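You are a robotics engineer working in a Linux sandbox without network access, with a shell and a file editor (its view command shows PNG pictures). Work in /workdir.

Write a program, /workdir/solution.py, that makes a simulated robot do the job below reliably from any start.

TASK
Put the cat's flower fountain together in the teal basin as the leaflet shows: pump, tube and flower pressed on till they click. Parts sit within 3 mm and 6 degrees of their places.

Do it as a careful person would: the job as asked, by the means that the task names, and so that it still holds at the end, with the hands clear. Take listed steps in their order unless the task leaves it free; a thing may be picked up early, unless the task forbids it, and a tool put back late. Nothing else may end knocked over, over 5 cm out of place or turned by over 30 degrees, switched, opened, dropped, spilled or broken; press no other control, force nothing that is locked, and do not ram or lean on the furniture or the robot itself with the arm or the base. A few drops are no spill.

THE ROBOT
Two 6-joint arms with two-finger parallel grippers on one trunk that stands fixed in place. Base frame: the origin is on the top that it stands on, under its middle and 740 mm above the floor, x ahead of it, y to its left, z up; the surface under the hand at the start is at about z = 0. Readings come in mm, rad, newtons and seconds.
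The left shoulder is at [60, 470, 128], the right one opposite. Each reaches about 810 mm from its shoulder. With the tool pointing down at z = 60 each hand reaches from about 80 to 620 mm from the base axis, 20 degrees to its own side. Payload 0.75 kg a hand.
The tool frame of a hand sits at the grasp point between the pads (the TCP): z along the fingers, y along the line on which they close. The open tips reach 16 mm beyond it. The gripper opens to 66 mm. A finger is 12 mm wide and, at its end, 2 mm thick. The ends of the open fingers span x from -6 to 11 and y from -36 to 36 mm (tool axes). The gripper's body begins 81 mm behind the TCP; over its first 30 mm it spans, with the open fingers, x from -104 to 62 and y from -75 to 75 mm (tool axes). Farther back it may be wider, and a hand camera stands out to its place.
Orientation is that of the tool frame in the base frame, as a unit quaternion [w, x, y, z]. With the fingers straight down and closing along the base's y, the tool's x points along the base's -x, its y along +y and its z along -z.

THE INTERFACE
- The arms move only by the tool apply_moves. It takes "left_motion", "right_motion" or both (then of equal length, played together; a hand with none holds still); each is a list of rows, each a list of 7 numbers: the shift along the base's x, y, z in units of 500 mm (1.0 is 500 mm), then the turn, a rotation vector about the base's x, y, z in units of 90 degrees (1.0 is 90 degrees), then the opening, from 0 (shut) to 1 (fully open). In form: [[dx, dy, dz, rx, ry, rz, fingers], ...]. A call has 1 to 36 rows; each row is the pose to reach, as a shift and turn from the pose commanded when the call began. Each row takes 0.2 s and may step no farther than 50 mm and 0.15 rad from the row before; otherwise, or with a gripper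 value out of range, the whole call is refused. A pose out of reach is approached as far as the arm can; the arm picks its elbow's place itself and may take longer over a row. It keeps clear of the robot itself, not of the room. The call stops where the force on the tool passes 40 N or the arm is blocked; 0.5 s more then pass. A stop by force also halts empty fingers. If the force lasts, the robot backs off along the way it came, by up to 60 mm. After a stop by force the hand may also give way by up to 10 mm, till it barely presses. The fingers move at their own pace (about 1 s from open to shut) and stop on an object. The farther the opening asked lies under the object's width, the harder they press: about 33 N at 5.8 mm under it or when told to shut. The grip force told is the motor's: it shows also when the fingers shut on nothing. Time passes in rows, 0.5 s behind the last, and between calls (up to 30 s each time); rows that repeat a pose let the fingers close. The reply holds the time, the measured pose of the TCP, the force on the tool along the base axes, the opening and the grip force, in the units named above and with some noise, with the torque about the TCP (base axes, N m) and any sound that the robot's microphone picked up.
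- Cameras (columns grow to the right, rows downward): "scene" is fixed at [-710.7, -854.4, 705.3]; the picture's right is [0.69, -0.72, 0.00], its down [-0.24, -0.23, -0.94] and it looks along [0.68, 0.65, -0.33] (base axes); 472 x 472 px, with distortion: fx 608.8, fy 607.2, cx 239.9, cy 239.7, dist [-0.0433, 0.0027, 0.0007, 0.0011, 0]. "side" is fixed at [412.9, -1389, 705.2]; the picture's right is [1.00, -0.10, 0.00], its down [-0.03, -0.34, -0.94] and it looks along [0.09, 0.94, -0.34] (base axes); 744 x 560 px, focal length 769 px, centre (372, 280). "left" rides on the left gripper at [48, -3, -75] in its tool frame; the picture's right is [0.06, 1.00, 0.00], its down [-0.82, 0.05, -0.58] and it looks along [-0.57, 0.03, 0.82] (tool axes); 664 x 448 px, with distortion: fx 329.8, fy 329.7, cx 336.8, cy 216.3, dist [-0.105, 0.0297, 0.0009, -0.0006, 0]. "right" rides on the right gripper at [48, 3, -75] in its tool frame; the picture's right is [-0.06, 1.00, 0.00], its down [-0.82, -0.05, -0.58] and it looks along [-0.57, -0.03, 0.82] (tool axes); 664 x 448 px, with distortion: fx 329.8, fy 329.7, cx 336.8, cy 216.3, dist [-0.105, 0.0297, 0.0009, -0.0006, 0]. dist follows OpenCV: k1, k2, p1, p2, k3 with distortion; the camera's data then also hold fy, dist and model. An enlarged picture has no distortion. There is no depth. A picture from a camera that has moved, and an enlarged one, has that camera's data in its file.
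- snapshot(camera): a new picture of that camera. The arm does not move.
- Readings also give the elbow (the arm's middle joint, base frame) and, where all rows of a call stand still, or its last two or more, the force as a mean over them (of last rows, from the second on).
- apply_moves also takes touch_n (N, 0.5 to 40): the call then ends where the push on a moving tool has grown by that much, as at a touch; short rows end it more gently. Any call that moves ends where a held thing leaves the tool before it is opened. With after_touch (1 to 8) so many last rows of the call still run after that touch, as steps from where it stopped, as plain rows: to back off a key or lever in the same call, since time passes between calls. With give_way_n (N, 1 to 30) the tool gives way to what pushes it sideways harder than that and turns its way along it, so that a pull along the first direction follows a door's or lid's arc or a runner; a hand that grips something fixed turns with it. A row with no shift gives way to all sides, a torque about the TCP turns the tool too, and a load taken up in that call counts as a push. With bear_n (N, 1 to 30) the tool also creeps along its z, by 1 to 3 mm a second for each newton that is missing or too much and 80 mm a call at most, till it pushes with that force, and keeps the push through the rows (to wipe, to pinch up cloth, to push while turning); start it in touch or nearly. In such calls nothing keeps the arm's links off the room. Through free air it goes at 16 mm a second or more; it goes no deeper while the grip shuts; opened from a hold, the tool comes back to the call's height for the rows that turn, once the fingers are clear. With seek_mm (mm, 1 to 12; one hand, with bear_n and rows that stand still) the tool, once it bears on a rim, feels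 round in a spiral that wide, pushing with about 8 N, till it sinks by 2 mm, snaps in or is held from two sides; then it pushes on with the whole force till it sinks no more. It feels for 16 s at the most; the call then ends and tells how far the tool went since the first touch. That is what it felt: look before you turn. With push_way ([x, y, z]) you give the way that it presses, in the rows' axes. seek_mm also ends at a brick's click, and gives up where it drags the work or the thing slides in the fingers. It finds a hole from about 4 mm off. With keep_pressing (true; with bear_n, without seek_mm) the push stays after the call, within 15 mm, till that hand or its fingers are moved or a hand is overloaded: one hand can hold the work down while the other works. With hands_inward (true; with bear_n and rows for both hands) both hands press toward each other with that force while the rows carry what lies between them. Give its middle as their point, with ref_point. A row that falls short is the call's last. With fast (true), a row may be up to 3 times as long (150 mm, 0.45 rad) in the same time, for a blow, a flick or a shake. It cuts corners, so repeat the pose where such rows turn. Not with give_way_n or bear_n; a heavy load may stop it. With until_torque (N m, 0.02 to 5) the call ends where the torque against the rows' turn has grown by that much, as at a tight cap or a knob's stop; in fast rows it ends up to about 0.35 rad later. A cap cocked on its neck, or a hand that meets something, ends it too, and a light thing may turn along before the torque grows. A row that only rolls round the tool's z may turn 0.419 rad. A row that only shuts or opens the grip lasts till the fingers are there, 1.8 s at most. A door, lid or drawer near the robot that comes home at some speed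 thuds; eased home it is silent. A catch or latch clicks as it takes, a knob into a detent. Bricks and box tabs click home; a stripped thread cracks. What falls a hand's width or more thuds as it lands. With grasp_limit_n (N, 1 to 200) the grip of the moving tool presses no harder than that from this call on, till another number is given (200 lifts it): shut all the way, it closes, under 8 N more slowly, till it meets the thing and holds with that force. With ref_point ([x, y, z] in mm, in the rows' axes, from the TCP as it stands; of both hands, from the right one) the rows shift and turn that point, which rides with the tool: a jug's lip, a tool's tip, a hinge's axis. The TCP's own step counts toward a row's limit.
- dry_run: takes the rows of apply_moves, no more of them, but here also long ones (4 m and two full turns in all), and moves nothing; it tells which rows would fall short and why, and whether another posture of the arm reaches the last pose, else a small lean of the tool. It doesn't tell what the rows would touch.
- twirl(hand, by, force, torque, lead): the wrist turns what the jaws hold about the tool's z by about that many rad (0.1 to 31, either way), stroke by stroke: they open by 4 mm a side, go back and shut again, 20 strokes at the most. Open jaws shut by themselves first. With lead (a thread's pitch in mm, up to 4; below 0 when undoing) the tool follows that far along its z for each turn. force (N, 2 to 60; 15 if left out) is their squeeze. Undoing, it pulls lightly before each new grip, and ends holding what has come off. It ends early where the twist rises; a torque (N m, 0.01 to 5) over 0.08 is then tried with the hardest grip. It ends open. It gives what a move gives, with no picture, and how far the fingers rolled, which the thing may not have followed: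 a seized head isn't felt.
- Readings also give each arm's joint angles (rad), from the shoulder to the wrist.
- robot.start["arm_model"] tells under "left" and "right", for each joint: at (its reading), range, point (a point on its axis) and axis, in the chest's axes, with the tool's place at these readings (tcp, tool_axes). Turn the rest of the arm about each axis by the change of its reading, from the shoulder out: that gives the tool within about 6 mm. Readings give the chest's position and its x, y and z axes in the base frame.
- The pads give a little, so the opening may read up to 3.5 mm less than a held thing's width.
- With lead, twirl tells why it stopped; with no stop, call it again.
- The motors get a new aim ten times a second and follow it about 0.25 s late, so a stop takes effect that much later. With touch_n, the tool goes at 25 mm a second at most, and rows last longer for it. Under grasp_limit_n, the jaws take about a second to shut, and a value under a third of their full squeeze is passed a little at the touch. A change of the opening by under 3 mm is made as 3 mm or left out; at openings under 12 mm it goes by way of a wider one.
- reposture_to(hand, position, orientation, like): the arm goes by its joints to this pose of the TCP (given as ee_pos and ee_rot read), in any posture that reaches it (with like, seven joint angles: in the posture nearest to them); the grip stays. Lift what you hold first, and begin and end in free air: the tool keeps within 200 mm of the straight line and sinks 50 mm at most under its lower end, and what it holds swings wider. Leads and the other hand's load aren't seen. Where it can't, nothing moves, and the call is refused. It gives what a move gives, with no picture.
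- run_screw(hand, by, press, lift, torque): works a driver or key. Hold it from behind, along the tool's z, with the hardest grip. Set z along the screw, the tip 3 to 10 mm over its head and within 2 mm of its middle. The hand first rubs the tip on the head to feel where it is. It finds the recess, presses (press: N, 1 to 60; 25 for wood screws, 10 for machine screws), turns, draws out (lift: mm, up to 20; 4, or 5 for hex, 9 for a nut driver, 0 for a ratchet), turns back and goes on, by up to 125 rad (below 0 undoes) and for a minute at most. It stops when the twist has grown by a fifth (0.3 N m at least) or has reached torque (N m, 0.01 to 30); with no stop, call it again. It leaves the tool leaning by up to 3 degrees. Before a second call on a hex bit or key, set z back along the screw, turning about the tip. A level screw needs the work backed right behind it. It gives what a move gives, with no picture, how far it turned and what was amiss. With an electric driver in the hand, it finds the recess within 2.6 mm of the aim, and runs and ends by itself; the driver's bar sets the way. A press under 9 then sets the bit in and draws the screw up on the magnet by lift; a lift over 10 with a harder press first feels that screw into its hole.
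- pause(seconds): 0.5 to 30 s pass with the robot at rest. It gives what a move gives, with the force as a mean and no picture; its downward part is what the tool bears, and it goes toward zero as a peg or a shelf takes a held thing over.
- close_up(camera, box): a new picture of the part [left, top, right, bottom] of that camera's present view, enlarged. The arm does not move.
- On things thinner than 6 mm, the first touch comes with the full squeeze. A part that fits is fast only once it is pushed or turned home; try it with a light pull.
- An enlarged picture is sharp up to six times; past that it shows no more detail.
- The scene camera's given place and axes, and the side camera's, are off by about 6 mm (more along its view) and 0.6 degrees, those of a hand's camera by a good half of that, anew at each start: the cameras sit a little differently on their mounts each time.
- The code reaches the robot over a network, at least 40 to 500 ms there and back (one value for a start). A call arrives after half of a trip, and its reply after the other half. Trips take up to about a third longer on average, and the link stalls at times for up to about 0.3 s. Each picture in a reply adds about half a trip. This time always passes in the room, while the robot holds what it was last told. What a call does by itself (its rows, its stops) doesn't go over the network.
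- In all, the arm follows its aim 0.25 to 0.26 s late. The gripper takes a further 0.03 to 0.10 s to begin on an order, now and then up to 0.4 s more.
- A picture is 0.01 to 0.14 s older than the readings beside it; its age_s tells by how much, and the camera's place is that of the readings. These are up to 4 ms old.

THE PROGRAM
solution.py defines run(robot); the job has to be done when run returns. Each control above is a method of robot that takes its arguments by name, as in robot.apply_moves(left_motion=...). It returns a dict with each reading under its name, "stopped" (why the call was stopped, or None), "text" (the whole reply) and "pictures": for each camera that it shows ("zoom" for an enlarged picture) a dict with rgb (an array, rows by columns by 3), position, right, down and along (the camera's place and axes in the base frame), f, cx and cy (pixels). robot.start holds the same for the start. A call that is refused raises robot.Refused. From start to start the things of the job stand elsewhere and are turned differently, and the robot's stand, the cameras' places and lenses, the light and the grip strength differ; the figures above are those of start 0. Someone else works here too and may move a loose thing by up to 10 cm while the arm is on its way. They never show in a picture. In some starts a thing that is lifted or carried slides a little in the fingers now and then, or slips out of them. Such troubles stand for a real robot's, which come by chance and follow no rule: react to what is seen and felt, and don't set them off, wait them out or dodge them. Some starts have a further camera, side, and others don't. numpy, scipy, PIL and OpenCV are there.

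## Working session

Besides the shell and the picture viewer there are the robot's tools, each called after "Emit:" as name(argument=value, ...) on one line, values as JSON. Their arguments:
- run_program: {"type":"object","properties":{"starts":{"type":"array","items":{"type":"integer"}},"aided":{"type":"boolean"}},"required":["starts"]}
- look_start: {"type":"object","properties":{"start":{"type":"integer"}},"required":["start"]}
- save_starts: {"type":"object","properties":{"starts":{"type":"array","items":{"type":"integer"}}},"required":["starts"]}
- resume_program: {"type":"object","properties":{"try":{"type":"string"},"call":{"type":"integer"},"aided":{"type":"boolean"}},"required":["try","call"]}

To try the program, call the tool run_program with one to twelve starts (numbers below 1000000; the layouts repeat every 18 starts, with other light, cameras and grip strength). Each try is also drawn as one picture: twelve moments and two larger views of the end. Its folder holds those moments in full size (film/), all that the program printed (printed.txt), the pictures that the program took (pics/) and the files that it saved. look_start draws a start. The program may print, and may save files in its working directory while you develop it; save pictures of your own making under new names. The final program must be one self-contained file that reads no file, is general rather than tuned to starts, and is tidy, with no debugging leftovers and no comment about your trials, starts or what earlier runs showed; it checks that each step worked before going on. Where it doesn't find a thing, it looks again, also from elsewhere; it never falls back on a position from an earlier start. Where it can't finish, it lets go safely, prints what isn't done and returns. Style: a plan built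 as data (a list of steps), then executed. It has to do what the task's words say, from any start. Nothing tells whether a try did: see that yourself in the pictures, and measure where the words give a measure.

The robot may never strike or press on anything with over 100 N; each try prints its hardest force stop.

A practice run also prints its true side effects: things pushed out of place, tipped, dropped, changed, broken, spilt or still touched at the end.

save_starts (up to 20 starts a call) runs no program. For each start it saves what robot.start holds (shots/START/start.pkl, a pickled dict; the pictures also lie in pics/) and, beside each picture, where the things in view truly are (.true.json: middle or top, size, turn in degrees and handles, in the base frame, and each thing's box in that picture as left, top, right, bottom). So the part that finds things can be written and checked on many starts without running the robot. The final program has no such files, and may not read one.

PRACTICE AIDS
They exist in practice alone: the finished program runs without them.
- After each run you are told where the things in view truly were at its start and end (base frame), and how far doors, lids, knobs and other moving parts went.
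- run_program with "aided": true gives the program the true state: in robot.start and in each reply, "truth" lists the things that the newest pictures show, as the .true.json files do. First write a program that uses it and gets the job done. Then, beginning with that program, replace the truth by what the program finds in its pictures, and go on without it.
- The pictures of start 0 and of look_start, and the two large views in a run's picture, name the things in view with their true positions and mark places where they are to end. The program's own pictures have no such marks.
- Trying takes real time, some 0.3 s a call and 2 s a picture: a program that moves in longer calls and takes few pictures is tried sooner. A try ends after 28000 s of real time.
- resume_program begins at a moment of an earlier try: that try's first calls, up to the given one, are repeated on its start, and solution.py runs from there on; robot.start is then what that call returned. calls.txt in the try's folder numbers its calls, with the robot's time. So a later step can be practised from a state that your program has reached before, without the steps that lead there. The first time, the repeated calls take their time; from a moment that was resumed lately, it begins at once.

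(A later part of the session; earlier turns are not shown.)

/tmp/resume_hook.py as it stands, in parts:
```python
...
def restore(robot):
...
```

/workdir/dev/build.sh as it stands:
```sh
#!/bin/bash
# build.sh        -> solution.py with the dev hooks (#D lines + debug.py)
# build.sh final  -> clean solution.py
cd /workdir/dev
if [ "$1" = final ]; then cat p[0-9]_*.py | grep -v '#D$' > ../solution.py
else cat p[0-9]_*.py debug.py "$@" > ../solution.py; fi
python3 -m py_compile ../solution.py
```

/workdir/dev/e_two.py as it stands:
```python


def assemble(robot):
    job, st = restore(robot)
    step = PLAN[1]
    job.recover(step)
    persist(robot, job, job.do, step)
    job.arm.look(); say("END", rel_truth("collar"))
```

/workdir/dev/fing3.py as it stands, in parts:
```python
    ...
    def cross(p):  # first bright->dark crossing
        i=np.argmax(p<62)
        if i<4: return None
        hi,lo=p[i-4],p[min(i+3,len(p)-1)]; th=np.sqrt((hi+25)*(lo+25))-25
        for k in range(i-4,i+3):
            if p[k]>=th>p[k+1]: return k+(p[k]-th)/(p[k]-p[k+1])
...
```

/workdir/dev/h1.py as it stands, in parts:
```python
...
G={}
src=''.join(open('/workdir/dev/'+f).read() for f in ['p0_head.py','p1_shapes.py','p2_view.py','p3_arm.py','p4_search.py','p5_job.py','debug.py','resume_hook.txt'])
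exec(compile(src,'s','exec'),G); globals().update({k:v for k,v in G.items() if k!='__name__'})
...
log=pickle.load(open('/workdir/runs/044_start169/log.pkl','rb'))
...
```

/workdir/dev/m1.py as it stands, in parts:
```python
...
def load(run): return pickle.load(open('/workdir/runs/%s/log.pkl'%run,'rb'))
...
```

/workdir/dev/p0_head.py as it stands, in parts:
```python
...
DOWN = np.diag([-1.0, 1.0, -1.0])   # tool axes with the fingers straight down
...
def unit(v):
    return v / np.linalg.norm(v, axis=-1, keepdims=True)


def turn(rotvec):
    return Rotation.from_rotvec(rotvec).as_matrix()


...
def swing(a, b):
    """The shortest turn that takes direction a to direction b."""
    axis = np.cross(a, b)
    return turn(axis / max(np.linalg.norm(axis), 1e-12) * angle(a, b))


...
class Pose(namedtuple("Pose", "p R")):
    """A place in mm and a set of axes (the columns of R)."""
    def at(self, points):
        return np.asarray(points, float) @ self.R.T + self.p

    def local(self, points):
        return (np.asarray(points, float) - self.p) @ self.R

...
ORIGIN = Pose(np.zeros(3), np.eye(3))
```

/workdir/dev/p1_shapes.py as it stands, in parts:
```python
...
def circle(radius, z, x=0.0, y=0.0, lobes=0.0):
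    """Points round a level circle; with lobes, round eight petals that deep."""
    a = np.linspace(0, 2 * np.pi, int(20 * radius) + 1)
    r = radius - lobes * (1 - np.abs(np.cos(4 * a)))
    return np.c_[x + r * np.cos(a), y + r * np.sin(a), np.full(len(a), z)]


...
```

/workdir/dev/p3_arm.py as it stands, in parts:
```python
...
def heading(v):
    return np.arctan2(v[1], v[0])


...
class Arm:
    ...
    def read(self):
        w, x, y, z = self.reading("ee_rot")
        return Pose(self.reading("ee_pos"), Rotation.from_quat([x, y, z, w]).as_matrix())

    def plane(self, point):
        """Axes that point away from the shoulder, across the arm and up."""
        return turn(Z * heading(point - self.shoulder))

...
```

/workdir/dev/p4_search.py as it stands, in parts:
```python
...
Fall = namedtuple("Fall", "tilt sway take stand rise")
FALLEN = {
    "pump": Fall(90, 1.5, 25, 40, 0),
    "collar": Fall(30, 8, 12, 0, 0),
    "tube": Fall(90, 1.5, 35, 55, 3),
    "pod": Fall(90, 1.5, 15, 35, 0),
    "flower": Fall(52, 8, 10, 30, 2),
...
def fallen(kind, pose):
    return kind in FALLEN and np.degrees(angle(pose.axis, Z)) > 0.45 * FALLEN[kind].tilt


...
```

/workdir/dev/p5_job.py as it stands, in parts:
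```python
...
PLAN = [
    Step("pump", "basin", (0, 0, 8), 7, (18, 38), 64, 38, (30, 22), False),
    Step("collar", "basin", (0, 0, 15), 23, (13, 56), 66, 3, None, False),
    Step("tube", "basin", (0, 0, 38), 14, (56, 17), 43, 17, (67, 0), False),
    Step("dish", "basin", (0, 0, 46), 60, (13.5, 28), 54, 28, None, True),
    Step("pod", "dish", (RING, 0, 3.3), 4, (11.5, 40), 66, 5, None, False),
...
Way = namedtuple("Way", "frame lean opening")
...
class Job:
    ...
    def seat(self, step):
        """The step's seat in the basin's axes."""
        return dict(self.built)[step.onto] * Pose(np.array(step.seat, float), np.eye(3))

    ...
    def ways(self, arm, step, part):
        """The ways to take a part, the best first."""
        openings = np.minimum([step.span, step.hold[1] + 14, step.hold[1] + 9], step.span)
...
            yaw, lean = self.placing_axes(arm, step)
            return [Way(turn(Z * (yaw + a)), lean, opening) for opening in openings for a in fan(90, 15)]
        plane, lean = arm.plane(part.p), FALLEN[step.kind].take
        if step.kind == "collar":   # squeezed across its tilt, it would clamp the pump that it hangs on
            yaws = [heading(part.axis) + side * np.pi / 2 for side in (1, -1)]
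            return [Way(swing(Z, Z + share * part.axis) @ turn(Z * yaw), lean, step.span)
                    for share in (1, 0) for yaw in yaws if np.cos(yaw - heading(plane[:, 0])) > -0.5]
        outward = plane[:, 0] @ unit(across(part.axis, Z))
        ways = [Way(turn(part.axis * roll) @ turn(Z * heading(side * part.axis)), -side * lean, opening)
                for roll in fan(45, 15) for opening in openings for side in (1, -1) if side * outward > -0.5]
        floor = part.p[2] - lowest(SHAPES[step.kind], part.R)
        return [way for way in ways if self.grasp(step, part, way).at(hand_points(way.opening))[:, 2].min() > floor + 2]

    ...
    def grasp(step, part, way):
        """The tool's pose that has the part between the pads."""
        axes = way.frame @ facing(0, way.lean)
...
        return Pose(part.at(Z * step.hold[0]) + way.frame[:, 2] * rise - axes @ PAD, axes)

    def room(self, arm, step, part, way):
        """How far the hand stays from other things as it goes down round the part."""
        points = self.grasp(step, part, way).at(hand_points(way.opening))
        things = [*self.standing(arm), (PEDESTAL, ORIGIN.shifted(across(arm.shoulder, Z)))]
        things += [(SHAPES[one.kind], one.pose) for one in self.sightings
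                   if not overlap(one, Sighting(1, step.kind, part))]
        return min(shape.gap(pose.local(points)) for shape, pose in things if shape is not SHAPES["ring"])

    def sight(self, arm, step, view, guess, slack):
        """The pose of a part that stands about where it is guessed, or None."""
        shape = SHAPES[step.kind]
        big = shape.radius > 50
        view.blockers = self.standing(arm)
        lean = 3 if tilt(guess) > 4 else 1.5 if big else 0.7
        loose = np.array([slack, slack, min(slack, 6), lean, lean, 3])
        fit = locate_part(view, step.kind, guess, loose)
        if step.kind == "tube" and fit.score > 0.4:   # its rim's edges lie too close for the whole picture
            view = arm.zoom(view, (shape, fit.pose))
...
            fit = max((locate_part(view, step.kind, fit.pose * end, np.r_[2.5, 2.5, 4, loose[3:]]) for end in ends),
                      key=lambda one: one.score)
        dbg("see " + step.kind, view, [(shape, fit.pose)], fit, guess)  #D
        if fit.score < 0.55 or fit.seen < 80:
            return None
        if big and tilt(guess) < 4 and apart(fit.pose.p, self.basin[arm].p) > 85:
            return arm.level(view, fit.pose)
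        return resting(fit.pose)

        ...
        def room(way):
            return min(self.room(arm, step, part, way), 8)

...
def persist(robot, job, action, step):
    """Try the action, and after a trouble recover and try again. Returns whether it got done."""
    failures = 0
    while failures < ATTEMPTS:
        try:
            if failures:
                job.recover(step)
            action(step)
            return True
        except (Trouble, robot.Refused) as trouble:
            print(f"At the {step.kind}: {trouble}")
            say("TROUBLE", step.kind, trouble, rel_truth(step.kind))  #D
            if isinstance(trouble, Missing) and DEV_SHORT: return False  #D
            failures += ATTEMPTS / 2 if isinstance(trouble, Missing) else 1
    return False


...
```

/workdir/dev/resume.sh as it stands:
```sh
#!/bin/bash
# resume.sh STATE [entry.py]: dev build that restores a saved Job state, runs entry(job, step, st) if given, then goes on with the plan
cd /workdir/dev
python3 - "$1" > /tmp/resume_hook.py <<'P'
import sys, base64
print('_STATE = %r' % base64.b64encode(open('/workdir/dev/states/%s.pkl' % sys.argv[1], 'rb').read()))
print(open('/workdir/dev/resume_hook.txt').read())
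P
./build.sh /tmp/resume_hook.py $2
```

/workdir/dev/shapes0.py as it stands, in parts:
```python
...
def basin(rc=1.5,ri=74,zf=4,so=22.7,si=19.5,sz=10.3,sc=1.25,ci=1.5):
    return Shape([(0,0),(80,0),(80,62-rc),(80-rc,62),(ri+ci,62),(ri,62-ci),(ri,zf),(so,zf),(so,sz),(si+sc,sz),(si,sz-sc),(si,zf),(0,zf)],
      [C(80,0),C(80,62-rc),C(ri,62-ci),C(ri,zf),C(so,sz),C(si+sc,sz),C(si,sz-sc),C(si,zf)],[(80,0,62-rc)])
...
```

```bash
cd /workdir; grep -v "stack score\|spot pod" runs/047_start169/log.txt | cut -c1-170 | head -70
```

```text
  0 RESUME drift [array([-0.2,  0.1, -0.1]), array([0.1, 0.0, 0.1])] [65.9, 66.0] None
  3   [2] spot collar score 0.90 seen 952 moved [-0.4  0.3  0.2] turned [0.4 0.2 1.4] trust 0.90 at [272.0  23.0  36.0]
  3 IN BASIN collar [ 0.2  0.2 14.6] tilt 21.0 [([1.0, -4.0, 9.0], [27.0, 68.0], 21)]
  4 pick collar choice 0 yaw 11 of 11 roll 0 lean 12 open 66 room 10
  7   [3] see collar score 0.78 seen 573 moved [-0.6  2.0 -1.5] turned [1.0 0.2 0.1] 
 12   [5] see collar score 0.84 seen 587 moved [ 0.4 -0.4  0.1] turned [-1.1 -0.2  0.5] 
 12 above [ 0.8  1.2 24.1]
 14   [6] see collar score 0.86 seen 665 moved [0.5 0.3 0.4] turned [0.7 0.2 0.8] 
 14 down [-1.1  0.4 -0.8]
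 15 gripped 57.0 17.7
 15 STAND UP at [300.8 164.4   8.0] yaw -82 lean 0 room 26 [([1.0, -4.0, 10.0], [29.0, 69.0], 18)]
 16 STOPPED stopped in row 4 (left hand): the held thing left the tool; the commanded pose is now the measured one
 16 TROUBLE collar stopped in row 4 (left hand): the held thing left the tool; the commanded pose is now the measured one [([1.0, -3.0, 9.0], [28.0, 69.0], 18)]
 24   [8] spot collar score 0.90 seen 994 moved [-0.4  0.4  0.4] turned [0.5 0.3 0.5] trust 0.90 at [270.0  26.0  35.0]
 24 IN BASIN collar [-0.3  0.5 13.2] tilt 18.0 [([1.0, -2.0, 8.0], [26.0, 67.0], 18)]
 25 pick collar choice 0 yaw 27 of 27 roll 9 lean 12 open 66 room 9
 28   [9] see collar score 0.75 seen 645 moved [-1.5  1.4  0.5] turned [ 0.5  0.1 -1.0] 
 32   [10] see collar score 0.81 seen 592 moved [ 0.7 -0.1 -0.4] turned [ 0.1  0.0 -0.1] 
 32 above [-0.7 -0.5 24.6]
 34   [11] see collar score 0.84 seen 651 moved [ 0.1 -0.0  0.0] turned [ 0.0 -0.0 -0.4] 
 34 down [-0.1 -0.5 -0.0]
 35 gripped 53.0 1.5
 35 STAND UP at [300.8 164.4   8.0] yaw -82 lean 0 room 26 [([1.0, -1.0, 9.0], [32.0, 64.0], 9)]
 42 over place [ 0.0  0.4 27.2] tilt [ 0.0 -0.1  0.0] F [0.8 0.2 1.7] w 52.7
 43 STOPPED stopped in row 11 (left hand): the force on the tool changed by as much as was asked; the commanded pose now lies on the row's line, as far along as the tool 
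 43 set down [ 2.1  0.1 -1.5] tilt [-0.0 -0.5  0.0] F [-0.3 -0.2  0.7] w 52.9
 44 [([34.0, 143.0, -18.0], [8.0, 33.0], 3)]
 47 pick collar choice 0 yaw -80 of -65 roll 0 lean 12 open 66 room 21
 51   [12] see collar score 0.82 seen 668 moved [-0.3 -0.6 -1.7] turned [-0.2  0.1  0.0] 
 55   [13] see collar score 0.79 seen 699 moved [0.3 1.2 0.1] turned [-0.2  0.4  0.0] 
 55 above [-0.8 -0.3 25.2]
 57   [14] see collar score 0.82 seen 757 moved [0.4 0.3 0.1] turned [-0.6  0.4  0.0] 
 57 down [ 1.4 -0.1  0.3]
 58 STOPPED stopped in row 4 (left hand): the held thing left the tool; the commanded pose is now the measured one
 59 gripped 52.9 0.9
 63   [15] part score 0.83 seen 715 moved [-0.1  0.3  0.9] turned [-1.0 -0.4 -0.7] near 0.82 wide 0.83
 65   [17] part score 0.82 seen 716 moved [-0.2 -0.1  0.3] turned [ 0.1 -0.2  0.3] near 0.82 wide 0.82
 69   [19] part score 0.81 seen 716 moved [ 0.6 -0.2 -0.3] turned [-0.1 -0.2 -0.8] near 0.82 wide 0.81
 69 over [ 0.2 -0.6  3.8] tilt 0.8 [([-1.0, 0.0, 21.0], [49.0, 72.0], 0)]
 73   [21] part score 0.82 seen 716 moved [-0.2  0.3  0.0] turned [ 0.1 -0.1 -0.3] near 0.82 wide 0.82
 73 over [-1.0 -0.2  3.7] tilt 0.8 [([-1.0, 1.0, 21.0], [49.0, 72.0], 0)]
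 74 lower 14 [-0.4 -0.2 13.5] tilt [ 0.7 -0.2  0.0] F [0.0 1.0 1.0] w 53.1
 75 lower -2 [ 0.8  0.3 -0.7] tilt [ 1.0 -0.4  0.0] F [-1.0  0.4  3.3] w 53.0
 79   [24] inspect score 0.90 seen 644 moved [ 0.2 -0.3  0.0] turned [-0.7 -0.3 -0.0] near 0.90 wide 0.90
 79 colour 0.90
 79 CONFIRM collar (array([ 0.2, -0.3,  0.0]), 'tilt 0.7') [([0.0, 0.0, -5.0], [23.0, 45.0], 0)]
 80 END [([0.0, 0.0, -5.0], [23.0, 45.0], 0)]
```

```bash
cd /workdir/dev; python3 - <<'P'
def rep(a,b,cnt=1):
    global s
    assert s.count(a)==cnt,(a,s.count(a))
    s=s.replace(a,b)
s=open('p5_job.py').read()
rep('''            return [Way(swing(Z, Z + share * part.axis) @ turn(Z * yaw), lean, step.span)
                    for share in (1, 0) for yaw in yaws if np.cos(yaw - heading(plane[:, 0])) > -0.5]
''','''            return [Way(swing(Z, Z + part.axis) @ turn(Z * (yaw + a)), lean, step.span)
                    for a in fan(20, 20) for yaw in yaws if np.cos(yaw + a - heading(plane[:, 0])) > -0.5]
''')
rep('''            ends = [ORIGIN, Pose(Z * shape.height, DOWN)] if fallen(step.kind, guess) else [ORIGIN]   # their chamfers differ
''','''            ends = [ORIGIN, Pose(Z * shape.height, DOWN)][:1 + fallen("tube", guess)]   # their chamfers differ
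''')
open('p5_job.py','w').write(s)
P
./resume.sh 044_start169_131 e_two.py
```

```text
(no output)
```

Emit:
resume_program(try="runs/044_start169", call=131, aided=true)

```text
start 169: the program ran to its end; ended at 358 s after 117 calls; force stops 0; side effects: none; picture: runs/048_start169/film.png
truly, at the start (base frame, mm): fountain basin middle [267.0, 14.0, 39.0], turned -99.0 degrees; foam collar middle [298.0, 156.0, 19.0], turned -99.0 degrees; filter dish middle [411.0, 266.0, 18.0], turned -99.0 degrees; charcoal pod middle [174.0, -94.0, 15.0], turned -99.0 degrees; charcoal pod middle [248.0, -127.0, 15.0], turned -99.0 degrees; drinking disc middle [321.0, -271.0, 21.0], turned -99.0 degrees; fountain pump middle [214.0, 147.0, 30.0], turned -99.0 degrees; riser tube middle [237.0, 217.0, 42.0], turned -99.0 degrees; flower spout middle [170.0, -185.0, 24.0], turned -99.0 degrees; flower fountain board middle [309.0, 7.0, 12.0], turned -99.0 degrees; flower fountain leaflet middle [648.0, 366.0, 133.0], turned -91.0 degrees
truly, at the end (base frame, mm): fountain basin middle [263.0, 15.0, 39.0], turned -100.0 degrees; foam collar middle [267.0, 5.0, 47.0], turned -72.0 degrees; filter dish middle [411.0, 266.0, 18.0], turned -99.0 degrees; charcoal pod middle [174.0, -94.0, 15.0], turned -99.0 degrees; charcoal pod middle [248.0, -127.0, 15.0], turned -99.0 degrees; drinking disc middle [321.0, -271.0, 21.0], turned -99.0 degrees; fountain pump middle [263.0, 15.0, 38.0], turned -101.0 degrees; riser tube middle [237.0, 217.0, 42.0], turned -99.0 degrees; flower spout middle [170.0, -185.0, 24.0], turned -99.0 degrees; flower fountain board middle [309.0, 7.0, 12.0], turned -99.0 degrees; green t-shirt middle [361.0, -502.0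, 32.0], its own corners (two of the hem, then the upper outer ends) [[365.0, -581.0, 1.0], [357.0, -509.0, 1.0], [459.0, -453.0, 1.0], [284.0, -557.0, 1.0]], the middle of its top edge [383.0, -418.0, 5.0], 20% lying open
At the collar: the collar was not found
At the collar: the hand cannot get round the collar
At the collar: the hand cannot get round the collar
At the collar: the hand cannot get round the collar
At the collar: the hand cannot get round the collar
At the collar: the hand cannot get round the collar
```

```bash
cd /workdir; grep -v "stack score\|spot pod\|spot disc\|spot dish\|spot tube\|spot flower" runs/048_start169/log.txt | cut -c1-170 | head -24; python3 - <<'P'
import pickle
L=pickle.load(open('/workdir/runs/048_start169/log.pkl','rb'))
d=[(i,l[2]['text'][:300]) for i,l in enumerate(L) if l[0]=='dry_run']
print(len(d)); print(d[:3])
P
```

```text
  0 RESUME drift [array([ 0.0,  0.2, -0.1]), array([ 0.1, -0.2,  0.1])] [66.0, 66.0] None
  8   [3] spot collar score 0.42 seen 629 moved [ 0.4 -0.3 -0.4] turned [-6.0  0.7 -0.4] trust 0.42 at [261.0  14.0  34.0]
  9   [4] spot collar score 0.44 seen 422 moved [-0.2 -0.9  5.8] turned [ 3.4 -6.0  0.1] trust 0.44 at [270.0  24.0  19.0]
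 10   [5] spot collar score 0.43 seen 615 moved [ 1.2  1.8 -0.8] turned [ 4.2 -1.9 -2.6] trust 0.43 at [259.0  13.0  39.0]
 97 TROUBLE collar the collar was not found [([4.0, -10.0, 8.0], [21.0, 74.0], 40)]
103   [51] spot collar score 0.88 seen 705 moved [-0.3  0.4 -0.2] turned [1.3 0.5 0.2] trust 0.72 at [270.0  22.0  38.0]
103 IN BASIN collar [ 0.9 -2.9 16.0] tilt 39.4 [([4.0, -10.0, 8.0], [21.0, 74.0], 40)]
103 TROUBLE collar the hand cannot get round the collar [([4.0, -10.0, 8.0], [21.0, 74.0], 40)]
107   [53] spot collar score 0.89 seen 695 moved [-0.1  0.0  0.4] turned [-0.3 -0.1 -0.3] trust 0.74 at [270.0  21.0  37.0]
107 IN BASIN collar [ 1.0 -3.2 15.9] tilt 39.4 [([4.0, -10.0, 8.0], [21.0, 74.0], 40)]
107 TROUBLE collar the hand cannot get round the collar [([4.0, -10.0, 8.0], [21.0, 74.0], 40)]
110   [55] spot collar score 0.90 seen 693 moved [ 0.1 -0.2  0.1] turned [-0.3 -0.1 -0.0] trust 0.72 at [270.0  21.0  37.0]
110 IN BASIN collar [ 1.1 -3.0 16.0] tilt 39.5 [([4.0, -10.0, 8.0], [21.0, 74.0], 40)]
110 TROUBLE collar the hand cannot get round the collar [([4.0, -10.0, 8.0], [21.0, 74.0], 40)]
113   [57] spot collar score 0.89 seen 691 moved [ 0.2 -0.3 -0.1] turned [-0.3 -0.1  0.1] trust 0.71 at [270.0  21.0  38.0]
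113 IN BASIN collar [ 1.0 -3.0 15.9] tilt 39.4 [([4.0, -10.0, 8.0], [21.0, 74.0], 40)]
113 TROUBLE collar the hand cannot get round the collar [([4.0, -10.0, 8.0], [21.0, 74.0], 40)]
116   [59] spot collar score 0.90 seen 689 moved [ 0.1 -0.2  0.0] turned [-0.3 -0.1  0.2] trust 0.68 at [270.0  21.0  38.0]
116 IN BASIN collar [ 0.9 -3.0 16.2] tilt 39.4 [([4.0, -10.0, 8.0], [21.0, 74.0], 40)]
116 TROUBLE collar the hand cannot get round the collar [([4.0, -10.0, 8.0], [21.0, 74.0], 40)]
117 END [([4.0, -10.0, 8.0], [21.0, 74.0], 40)]
0
[]
```

```bash
cd /workdir/dev; cat > h2.py <<'P'
exec(open('/workdir/dev/h1.py').read().split('for state,call')[0])
G['_STATE']=base64.b64encode(open('/workdir/dev/states/044_start169_131.pkl','rb').read())
class R: start=[l for l in log[:131] if l[0]=='apply_moves'][-1][2]
job,st=restore(R); arm=job.arms[0]; step=PLAN[1]; seat=job.basin[arm]*job.seat(step)
for t,off in ((21,(0.2,0.2,14.5)),(30,(0.5,-1.3,15.5)),(40,(1,-3,16))):
    part=Pose(seat.p+off,swing(Z,turn(Z*np.radians(-70))@turn(Y*np.radians(t))@Z))
    for roll in (0,6,10,14,20):
        out=[]
        for rise in (0,-5):
          FALLEN['collar']=FALLEN['collar']._replace(rise=rise)
          for op in (66,62):
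            w=Way(turn(unit(np.cross(Z,part.axis))*np.radians(roll))@turn(Z*np.radians(20)),12,op)
            g=job.grasp(step,part,w)
            ring=g.local(part.at(np.vstack([circle(28,0),circle(28,22)])))
            lo,hi=ring[np.argmin(ring[:,1])],ring[np.argmax(ring[:,1])]
            if op==66: out.append('rise %d y %.0f..%.0f z %.0f %.0f'%(rise,lo[1],hi[1],lo[2],hi[2]))
            out.append('%.1f'%job.room(arm,step,part,w))
        print(t,roll,*out)
P
python3 h2.py
```

```text
21 0 rise 0 y -29..31 z 13 13 9.5 7.5 rise -5 y -29..31 z 8 8 9.5 7.5
21 6 rise 0 y -29..30 z 10 16 10.2 8.3 rise -5 y -29..30 z 5 11 9.3 8.4
21 10 rise 0 y -29..30 z 8 18 7.6 9.2 rise -5 y -29..30 z 3 13 5.0 6.6
21 14 rise 0 y -29..29 z 6 20 4.3 5.4 rise -5 y -29..29 z 1 15 1.9 3.7
21 20 rise 0 y -28..28 z 3 23 0.8 0.5 rise -5 y -28..28 z -2 18 0.1 0.9
30 0 rise 0 y -29..31 z 17 8 6.1 4.1 rise -5 y -29..31 z 12 3 6.1 4.1
30 6 rise 0 y -29..31 z 14 11 7.1 5.3 rise -5 y -29..31 z 9 7 6.3 5.0
30 10 rise 0 y -29..31 z 12 14 5.1 6.4 rise -5 y -29..31 z 7 9 3.9 4.7
30 14 rise 0 y -29..30 z 10 16 2.0 3.9 rise -5 y -29..30 z 5 11 0.7 0.5
30 20 rise 0 y -29..30 z 7 19 0.3 0.7 rise -5 y -29..30 z 2 14 0.7 0.0
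40 0 rise 0 y -27..30 z 22 3 2.5 0.5 rise -5 y -27..30 z 17 -2 2.5 0.5
40 6 rise 0 y -28..30 z 19 6 3.6 1.7 rise -5 y -28..30 z 14 1 3.0 1.4
40 10 rise 0 y -29..31 z 17 8 3.0 3.3 rise -5 y -29..31 z 12 3 0.8 1.8
40 14 rise 0 y -29..31 z 15 10 0.6 0.4 rise -5 y -29..31 z 10 6 0.3 0.9
40 20 rise 0 y -29..31 z 12 14 0.2 0.0 rise -5 y -29..31 z 7 9 0.2 0.2
```

```bash
cd /workdir/dev; python3 - <<'P'
def rep(a,b,cnt=1):
    global s
    assert s.count(a)==cnt,(a,s.count(a))
    s=s.replace(a,b)
s=open('p5_job.py').read()
rep('''            yaws = [heading(part.axis) + side * np.pi / 2 for side in (1, -1)]
            return [Way(swing(Z, Z + part.axis) @ turn(Z * (yaw + a)), lean, step.span)
                    for a in fan(20, 20) for yaw in yaws if np.cos(yaw + a - heading(plane[:, 0])) > -0.5]
''','''            hinge = unit(np.cross(Z, part.axis))
            return [Way(turn(hinge * 0.17) @ turn(Z * heading(side * hinge)), lean, step.span)
                    for side in (1, -1) if side * hinge @ away > -0.5]
''')
rep('plane, lean = arm.plane(part.p), FALLEN[step.kind].take','away, lean = arm.plane(part.p)[:, 0], FALLEN[step.kind].take')
rep('outward = plane[:, 0] @ unit','outward = away @ unit')
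open('p5_job.py','w').write(s)
s=open('p4_search.py').read()
rep('Fall(30, 8, 12, 0, 0)','Fall(30, 8, 12, 0, -2)')
open('p4_search.py','w').write(s)
P
sed -i 's/    job.recover(step)$/    job.recover(step); job.lost = {"collar"}/' e_two.py; ./resume.sh 044_start169_131 e_two.py
```

```text
(no output)
```

Emit:
resume_program(try="runs/044_start169", call=131, aided=true)

```text
start 169: the program ran to its end; ended at 348 s after 107 calls; force stops 0; side effects: none; picture: runs/049_start169/film.png
truly, at the start (base frame, mm): fountain basin middle [267.0, 14.0, 39.0], turned -99.0 degrees; foam collar middle [298.0, 156.0, 19.0], turned -99.0 degrees; filter dish middle [411.0, 266.0, 18.0], turned -99.0 degrees; charcoal pod middle [174.0, -94.0, 15.0], turned -99.0 degrees; charcoal pod middle [248.0, -127.0, 15.0], turned -99.0 degrees; drinking disc middle [321.0, -271.0, 21.0], turned -99.0 degrees; fountain pump middle [214.0, 147.0, 30.0], turned -99.0 degrees; riser tube middle [237.0, 217.0, 42.0], turned -99.0 degrees; flower spout middle [170.0, -185.0, 24.0], turned -99.0 degrees; flower fountain board middle [309.0, 7.0, 12.0], turned -99.0 degrees; flower fountain leaflet middle [648.0, 366.0, 133.0], turned -91.0 degrees
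truly, at the end (base frame, mm): fountain basin middle [264.0, 15.0, 39.0], turned -100.0 degrees; foam collar middle [263.0, 15.0, 34.0], turned -169.0 degrees; filter dish middle [411.0, 266.0, 18.0], turned -99.0 degrees; charcoal pod middle [174.0, -94.0, 15.0], turned -99.0 degrees; charcoal pod middle [248.0, -127.0, 15.0], turned -99.0 degrees; drinking disc middle [321.0, -271.0, 21.0], turned -99.0 degrees; fountain pump middle [264.0, 15.0, 38.0], turned -100.0 degrees; riser tube middle [237.0, 217.0, 42.0], turned -99.0 degrees; flower spout middle [170.0, -185.0, 24.0], turned -99.0 degrees; flower fountain board middle [309.0, 7.0, 12.0], turned -99.0 degrees; green t-shirt middle [361.0, -502.0, 32.0], its own corners (two of the hem, then the upper outer ends) [[365.0, -581.0, 1.0], [357.0, -509.0, 1.0], [459.0, -453.0, 1.0], [284.0, -557.0, 1.0]], the middle of its top edge [383.0, -418.0, 5.0], 20% lying open
At the collar: left hand out of reach, approached as far as the arm can: row 4 (row 4: joint 5 at its end (1 is at the shoulder); short by 9.0 mm and 0.0 rad)
At the collar: left hand out of reach, approached as far as the arm can: row 4 (row 4: joint 5 at its end (1 is at the shoulder); short by 10.0 mm and 0.0 rad)
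```

```bash
cd /workdir; grep -v "stack score\|spot \|see collar\|part score" runs/049_start169/log.txt | cut -c1-150 | head -50
```

```text
  0 RESUME drift [array([ 0.0,  0.1, -0.1]), array([0.1, 0.0, 0.1])] [66.0, 66.0] None
  3 IN BASIN collar [ 0.9 -2.9 16.3] tilt 39.5 [([4.0, -10.0, 8.0], [21.0, 74.0], 40)]
  5 pick collar choice 1 yaw 21 of 21 roll 10 lean 12 open 66 room 2
 13 above [-1.5 -0.1 25.9]
 15 down [-2.2  0.5 -3.2]
 17 above [ 0.5  0.6 24.6]
 19 down [-0.7 -0.3  0.4]
 20 gripped 53.7 2.0
 20 STAND UP at [300.8 164.4   8.0] yaw -82 lean 0 room 26 [([5.0, -9.0, 9.0], [21.0, 75.0], 40)]
 22 TROUBLE collar left hand out of reach, approached as far as the arm can: row 4 (row 4: joint 5 at its end (1 is at the shoulder); short by 9.0 mm 
 31 IN BASIN collar [ 1.6 -3.1 16.1] tilt 40.4 [([5.0, -10.0, 8.0], [20.0, 73.0], 41)]
 32 pick collar choice 0 yaw 25 of 25 roll 10 lean 12 open 66 room 1
 41 above [ 0.7  1.8 22.3]
 43 down [-0.3 -0.3 -0.2]
 44 gripped 54.0 3.2
 44 STAND UP at [300.8 164.4   8.0] yaw -82 lean 0 room 26 [([3.0, -10.0, 9.0], [22.0, 74.0], 38)]
 46 TROUBLE collar left hand out of reach, approached as far as the arm can: row 4 (row 4: joint 5 at its end (1 is at the shoulder); short by 10.0 mm
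 51 over place [ 1.3 -0.0 26.8] tilt [-0.4 -0.4 -0.2] F [0.3 0.2 1.6] w 53.4
 52 set down [  1.4   0.4 -15.2] tilt [-0.2 -0.3  0.0] F [1.2 1.2 2.1] w 53.6
 53 [([29.0, 140.0, -16.0], [6.0, 40.0], 9)]
 72 pick collar choice 0 yaw -80 of -65 roll 0 lean 12 open 66 room 16
 79 above [ 2.2  0.9 24.8]
 81 above [ 0.3  1.3 25.3]
 83 down [2.0 0.1 0.7]
 84 gripped 53.2 0.5
 94 over [0.2 1.0 5.2] tilt 0.4 [([1.0, 0.0, 23.0], [51.0, 73.0], 0)]
 98 over [ 0.5 -0.0  3.9] tilt 0.7 [([0.0, -1.0, 22.0], [50.0, 72.0], 0)]
100 over [-0.8  0.3  5.7] tilt 0.4 [([0.0, 0.0, 23.0], [51.0, 74.0], 0)]
101 lower 14 [-0.5  0.0 13.4] tilt [-0.4  0.1  0.2] F [0.7 1.0 1.3] w 53.4
102 STOPPED stopped in row 5 (left hand): the held thing left the tool; the commanded pose is now the measured one
102 lower -2 [ 0.4 -0.0 -0.4] tilt [-0.3  0.0  0.2] F [0.5 0.3 1.9] w 53.2
106   [33] inspect score 0.88 seen 632 moved [-0.3 -0.3  0.1] turned [-0.5 -0.2 -0.0] near 0.88 wide 0.88
106 colour 0.95
106 CONFIRM collar (array([-0.3, -0.3,  0.1]), 'tilt 0.6') [([-1.0, 0.0, -5.0], [23.0, 45.0], 0)]
107 END [([-1.0, 0.0, -5.0], [23.0, 45.0], 0)]
```

```bash
cd /workdir/dev; ./build.sh final; cp ../solution.py final_050.txt; cd ..; python3 -m pyflakes solution.py 2>&1 | head; grep -n "dbg\|say(\|report(\|truth\|#D\|open(\|pickle\|mischief" solution.py; awk 'length>120 {print FNR}' solution.py; wc -l solution.py; python3 - <<'P'
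import ast,builtins,sys
src=open('/workdir/solution.py').read(); t=ast.parse(src)
defs={n.name for n in ast.walk(t) if isinstance(n,(ast.FunctionDef,ast.ClassDef))}
used={n.id for n in ast.walk(t) if isinstance(n,ast.Name) and isinstance(n.ctx,ast.Load)}|{n.attr for n in ast.walk(t) if isinstance(n,ast.Attribute)}
print('unused defs',defs-used)
stored={n.id for n in ast.walk(t) if isinstance(n,ast.Name) and isinstance(n.ctx,ast.Store)}|{a.arg for a in ast.walk(t) if isinstance(a,ast.arg)}|defs|set(dir(builtins))|{'np','cv2','Rotation','namedtuple','trouble'}
print('undefined',{n.id for n in ast.walk(t) if isinstance(n,ast.Name) and isinstance(n.ctx,ast.Load)}-stored)
print('unused names',{n.id for n in ast.walk(t) if isinstance(n,ast.Name) and isinstance(n.ctx,ast.Store)}-used)
P
sed -n '/def ways/,/def room/p' solution.py; sed -n '/def finish/,/def do/p' solution.py | head -14; tail -32 solution.py
```

```text
python3.13: No module named pyflakes
1485 solution.py
unused defs {'__init__', 'run', '__mul__'}
undefined set()
unused names {'_'}
    def ways(self, arm, step, part):
        """The ways to take a part, the best first."""
        openings = np.minimum([step.span, step.hold[1] + 14, step.hold[1] + 9], step.span)
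        if not fallen(step.kind, part):
            yaw, lean = self.placing_axes(arm, step)
            return [Way(turn(Z * (yaw + a)), lean, opening) for opening in openings for a in fan(90, 15)]
        away, lean = arm.plane(part.p)[:, 0], FALLEN[step.kind].take
        if step.kind == "collar":   # squeezed across its tilt, it would clamp the pump that it hangs on
            hinge = unit(np.cross(Z, part.axis))
            return [Way(turn(hinge * 0.17) @ turn(Z * heading(side * hinge)), lean, step.span)
                    for side in (1, -1) if side * hinge @ away > -0.5]
        outward = away @ unit(across(part.axis, Z))
        ways = [Way(turn(part.axis * roll) @ turn(Z * heading(side * part.axis)), -side * lean, opening)
                for roll in fan(45, 15) for opening in openings for side in (1, -1) if side * outward > -0.5]
        floor = part.p[2] - lowest(SHAPES[step.kind], part.R)
        return [way for way in ways if self.grasp(step, part, way).at(hand_points(way.opening))[:, 2].min() > floor + 2]

    @staticmethod
    def grasp(step, part, way):
        """The tool's pose that has the part between the pads."""
        axes = way.frame @ facing(0, way.lean)
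        rise = FALLEN[step.kind].rise if fallen(step.kind, part) else 0
        return Pose(part.at(Z * step.hold[0]) + way.frame[:, 2] * rise - axes @ PAD, axes)

    def room(self, arm, step, part, way):
    def finish(self, arm, step, part):
        """Press the part home if it has still to click, and count it as built if it sits in its place."""
        seat = self.seat(step)
        for _ in range(3):
            if part and step.push and not self.link.clicked and apart(part.p, seat.p) < 2.5 and tilt(part) < 8:
                self.push_home(arm, step)
                part = self.inspect(arm, step, Pose(seat.p, upright(part).R))
        if part is None:
            raise Trouble(f"the {step.kind} is not in its place")
        if not (step.push and self.link.clicked):
            if np.linalg.norm(part.p - seat.p) > (2.5 if step.push else 3) or tilt(part) > 4.5:
                self.note(Sighting(1, step.kind, self.basin[arm] * part))
                raise Trouble(f"the {step.kind} does not sit in its place")
            if step.push:
                arm.grip(max(arm.opening, min(arm.width + 12, WIDEST)))
                check(arm.shift(Z * (CRUISE + 15 - arm.tool.p[2]), stride=15))

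    def withdraw(self, step):
        """Leave the hands empty and clear of the work."""
        self.recover(step)
        for arm in self.arms:
            self.park(arm)


def persist(robot, job, action, step):
    """Try the action, and after a trouble recover and try again. Returns whether it got done."""
    failures = 0
    while failures < ATTEMPTS:
        try:
            if failures:
                job.recover(step)
            action(step)
            return True
        except (Trouble, robot.Refused) as trouble:
            print(f"At the {step.kind}: {trouble}")
            failures += ATTEMPTS / 2 if isinstance(trouble, Missing) else 1
    return False


def run(robot):
    job = Job(robot)
    for step in PLAN:
        if not persist(robot, job, job.do, step):
            break
    persist(robot, job, job.withdraw, step)
    print("Not done: " + ", ".join(job.loose) if job.loose else "The fountain is put together.")
```

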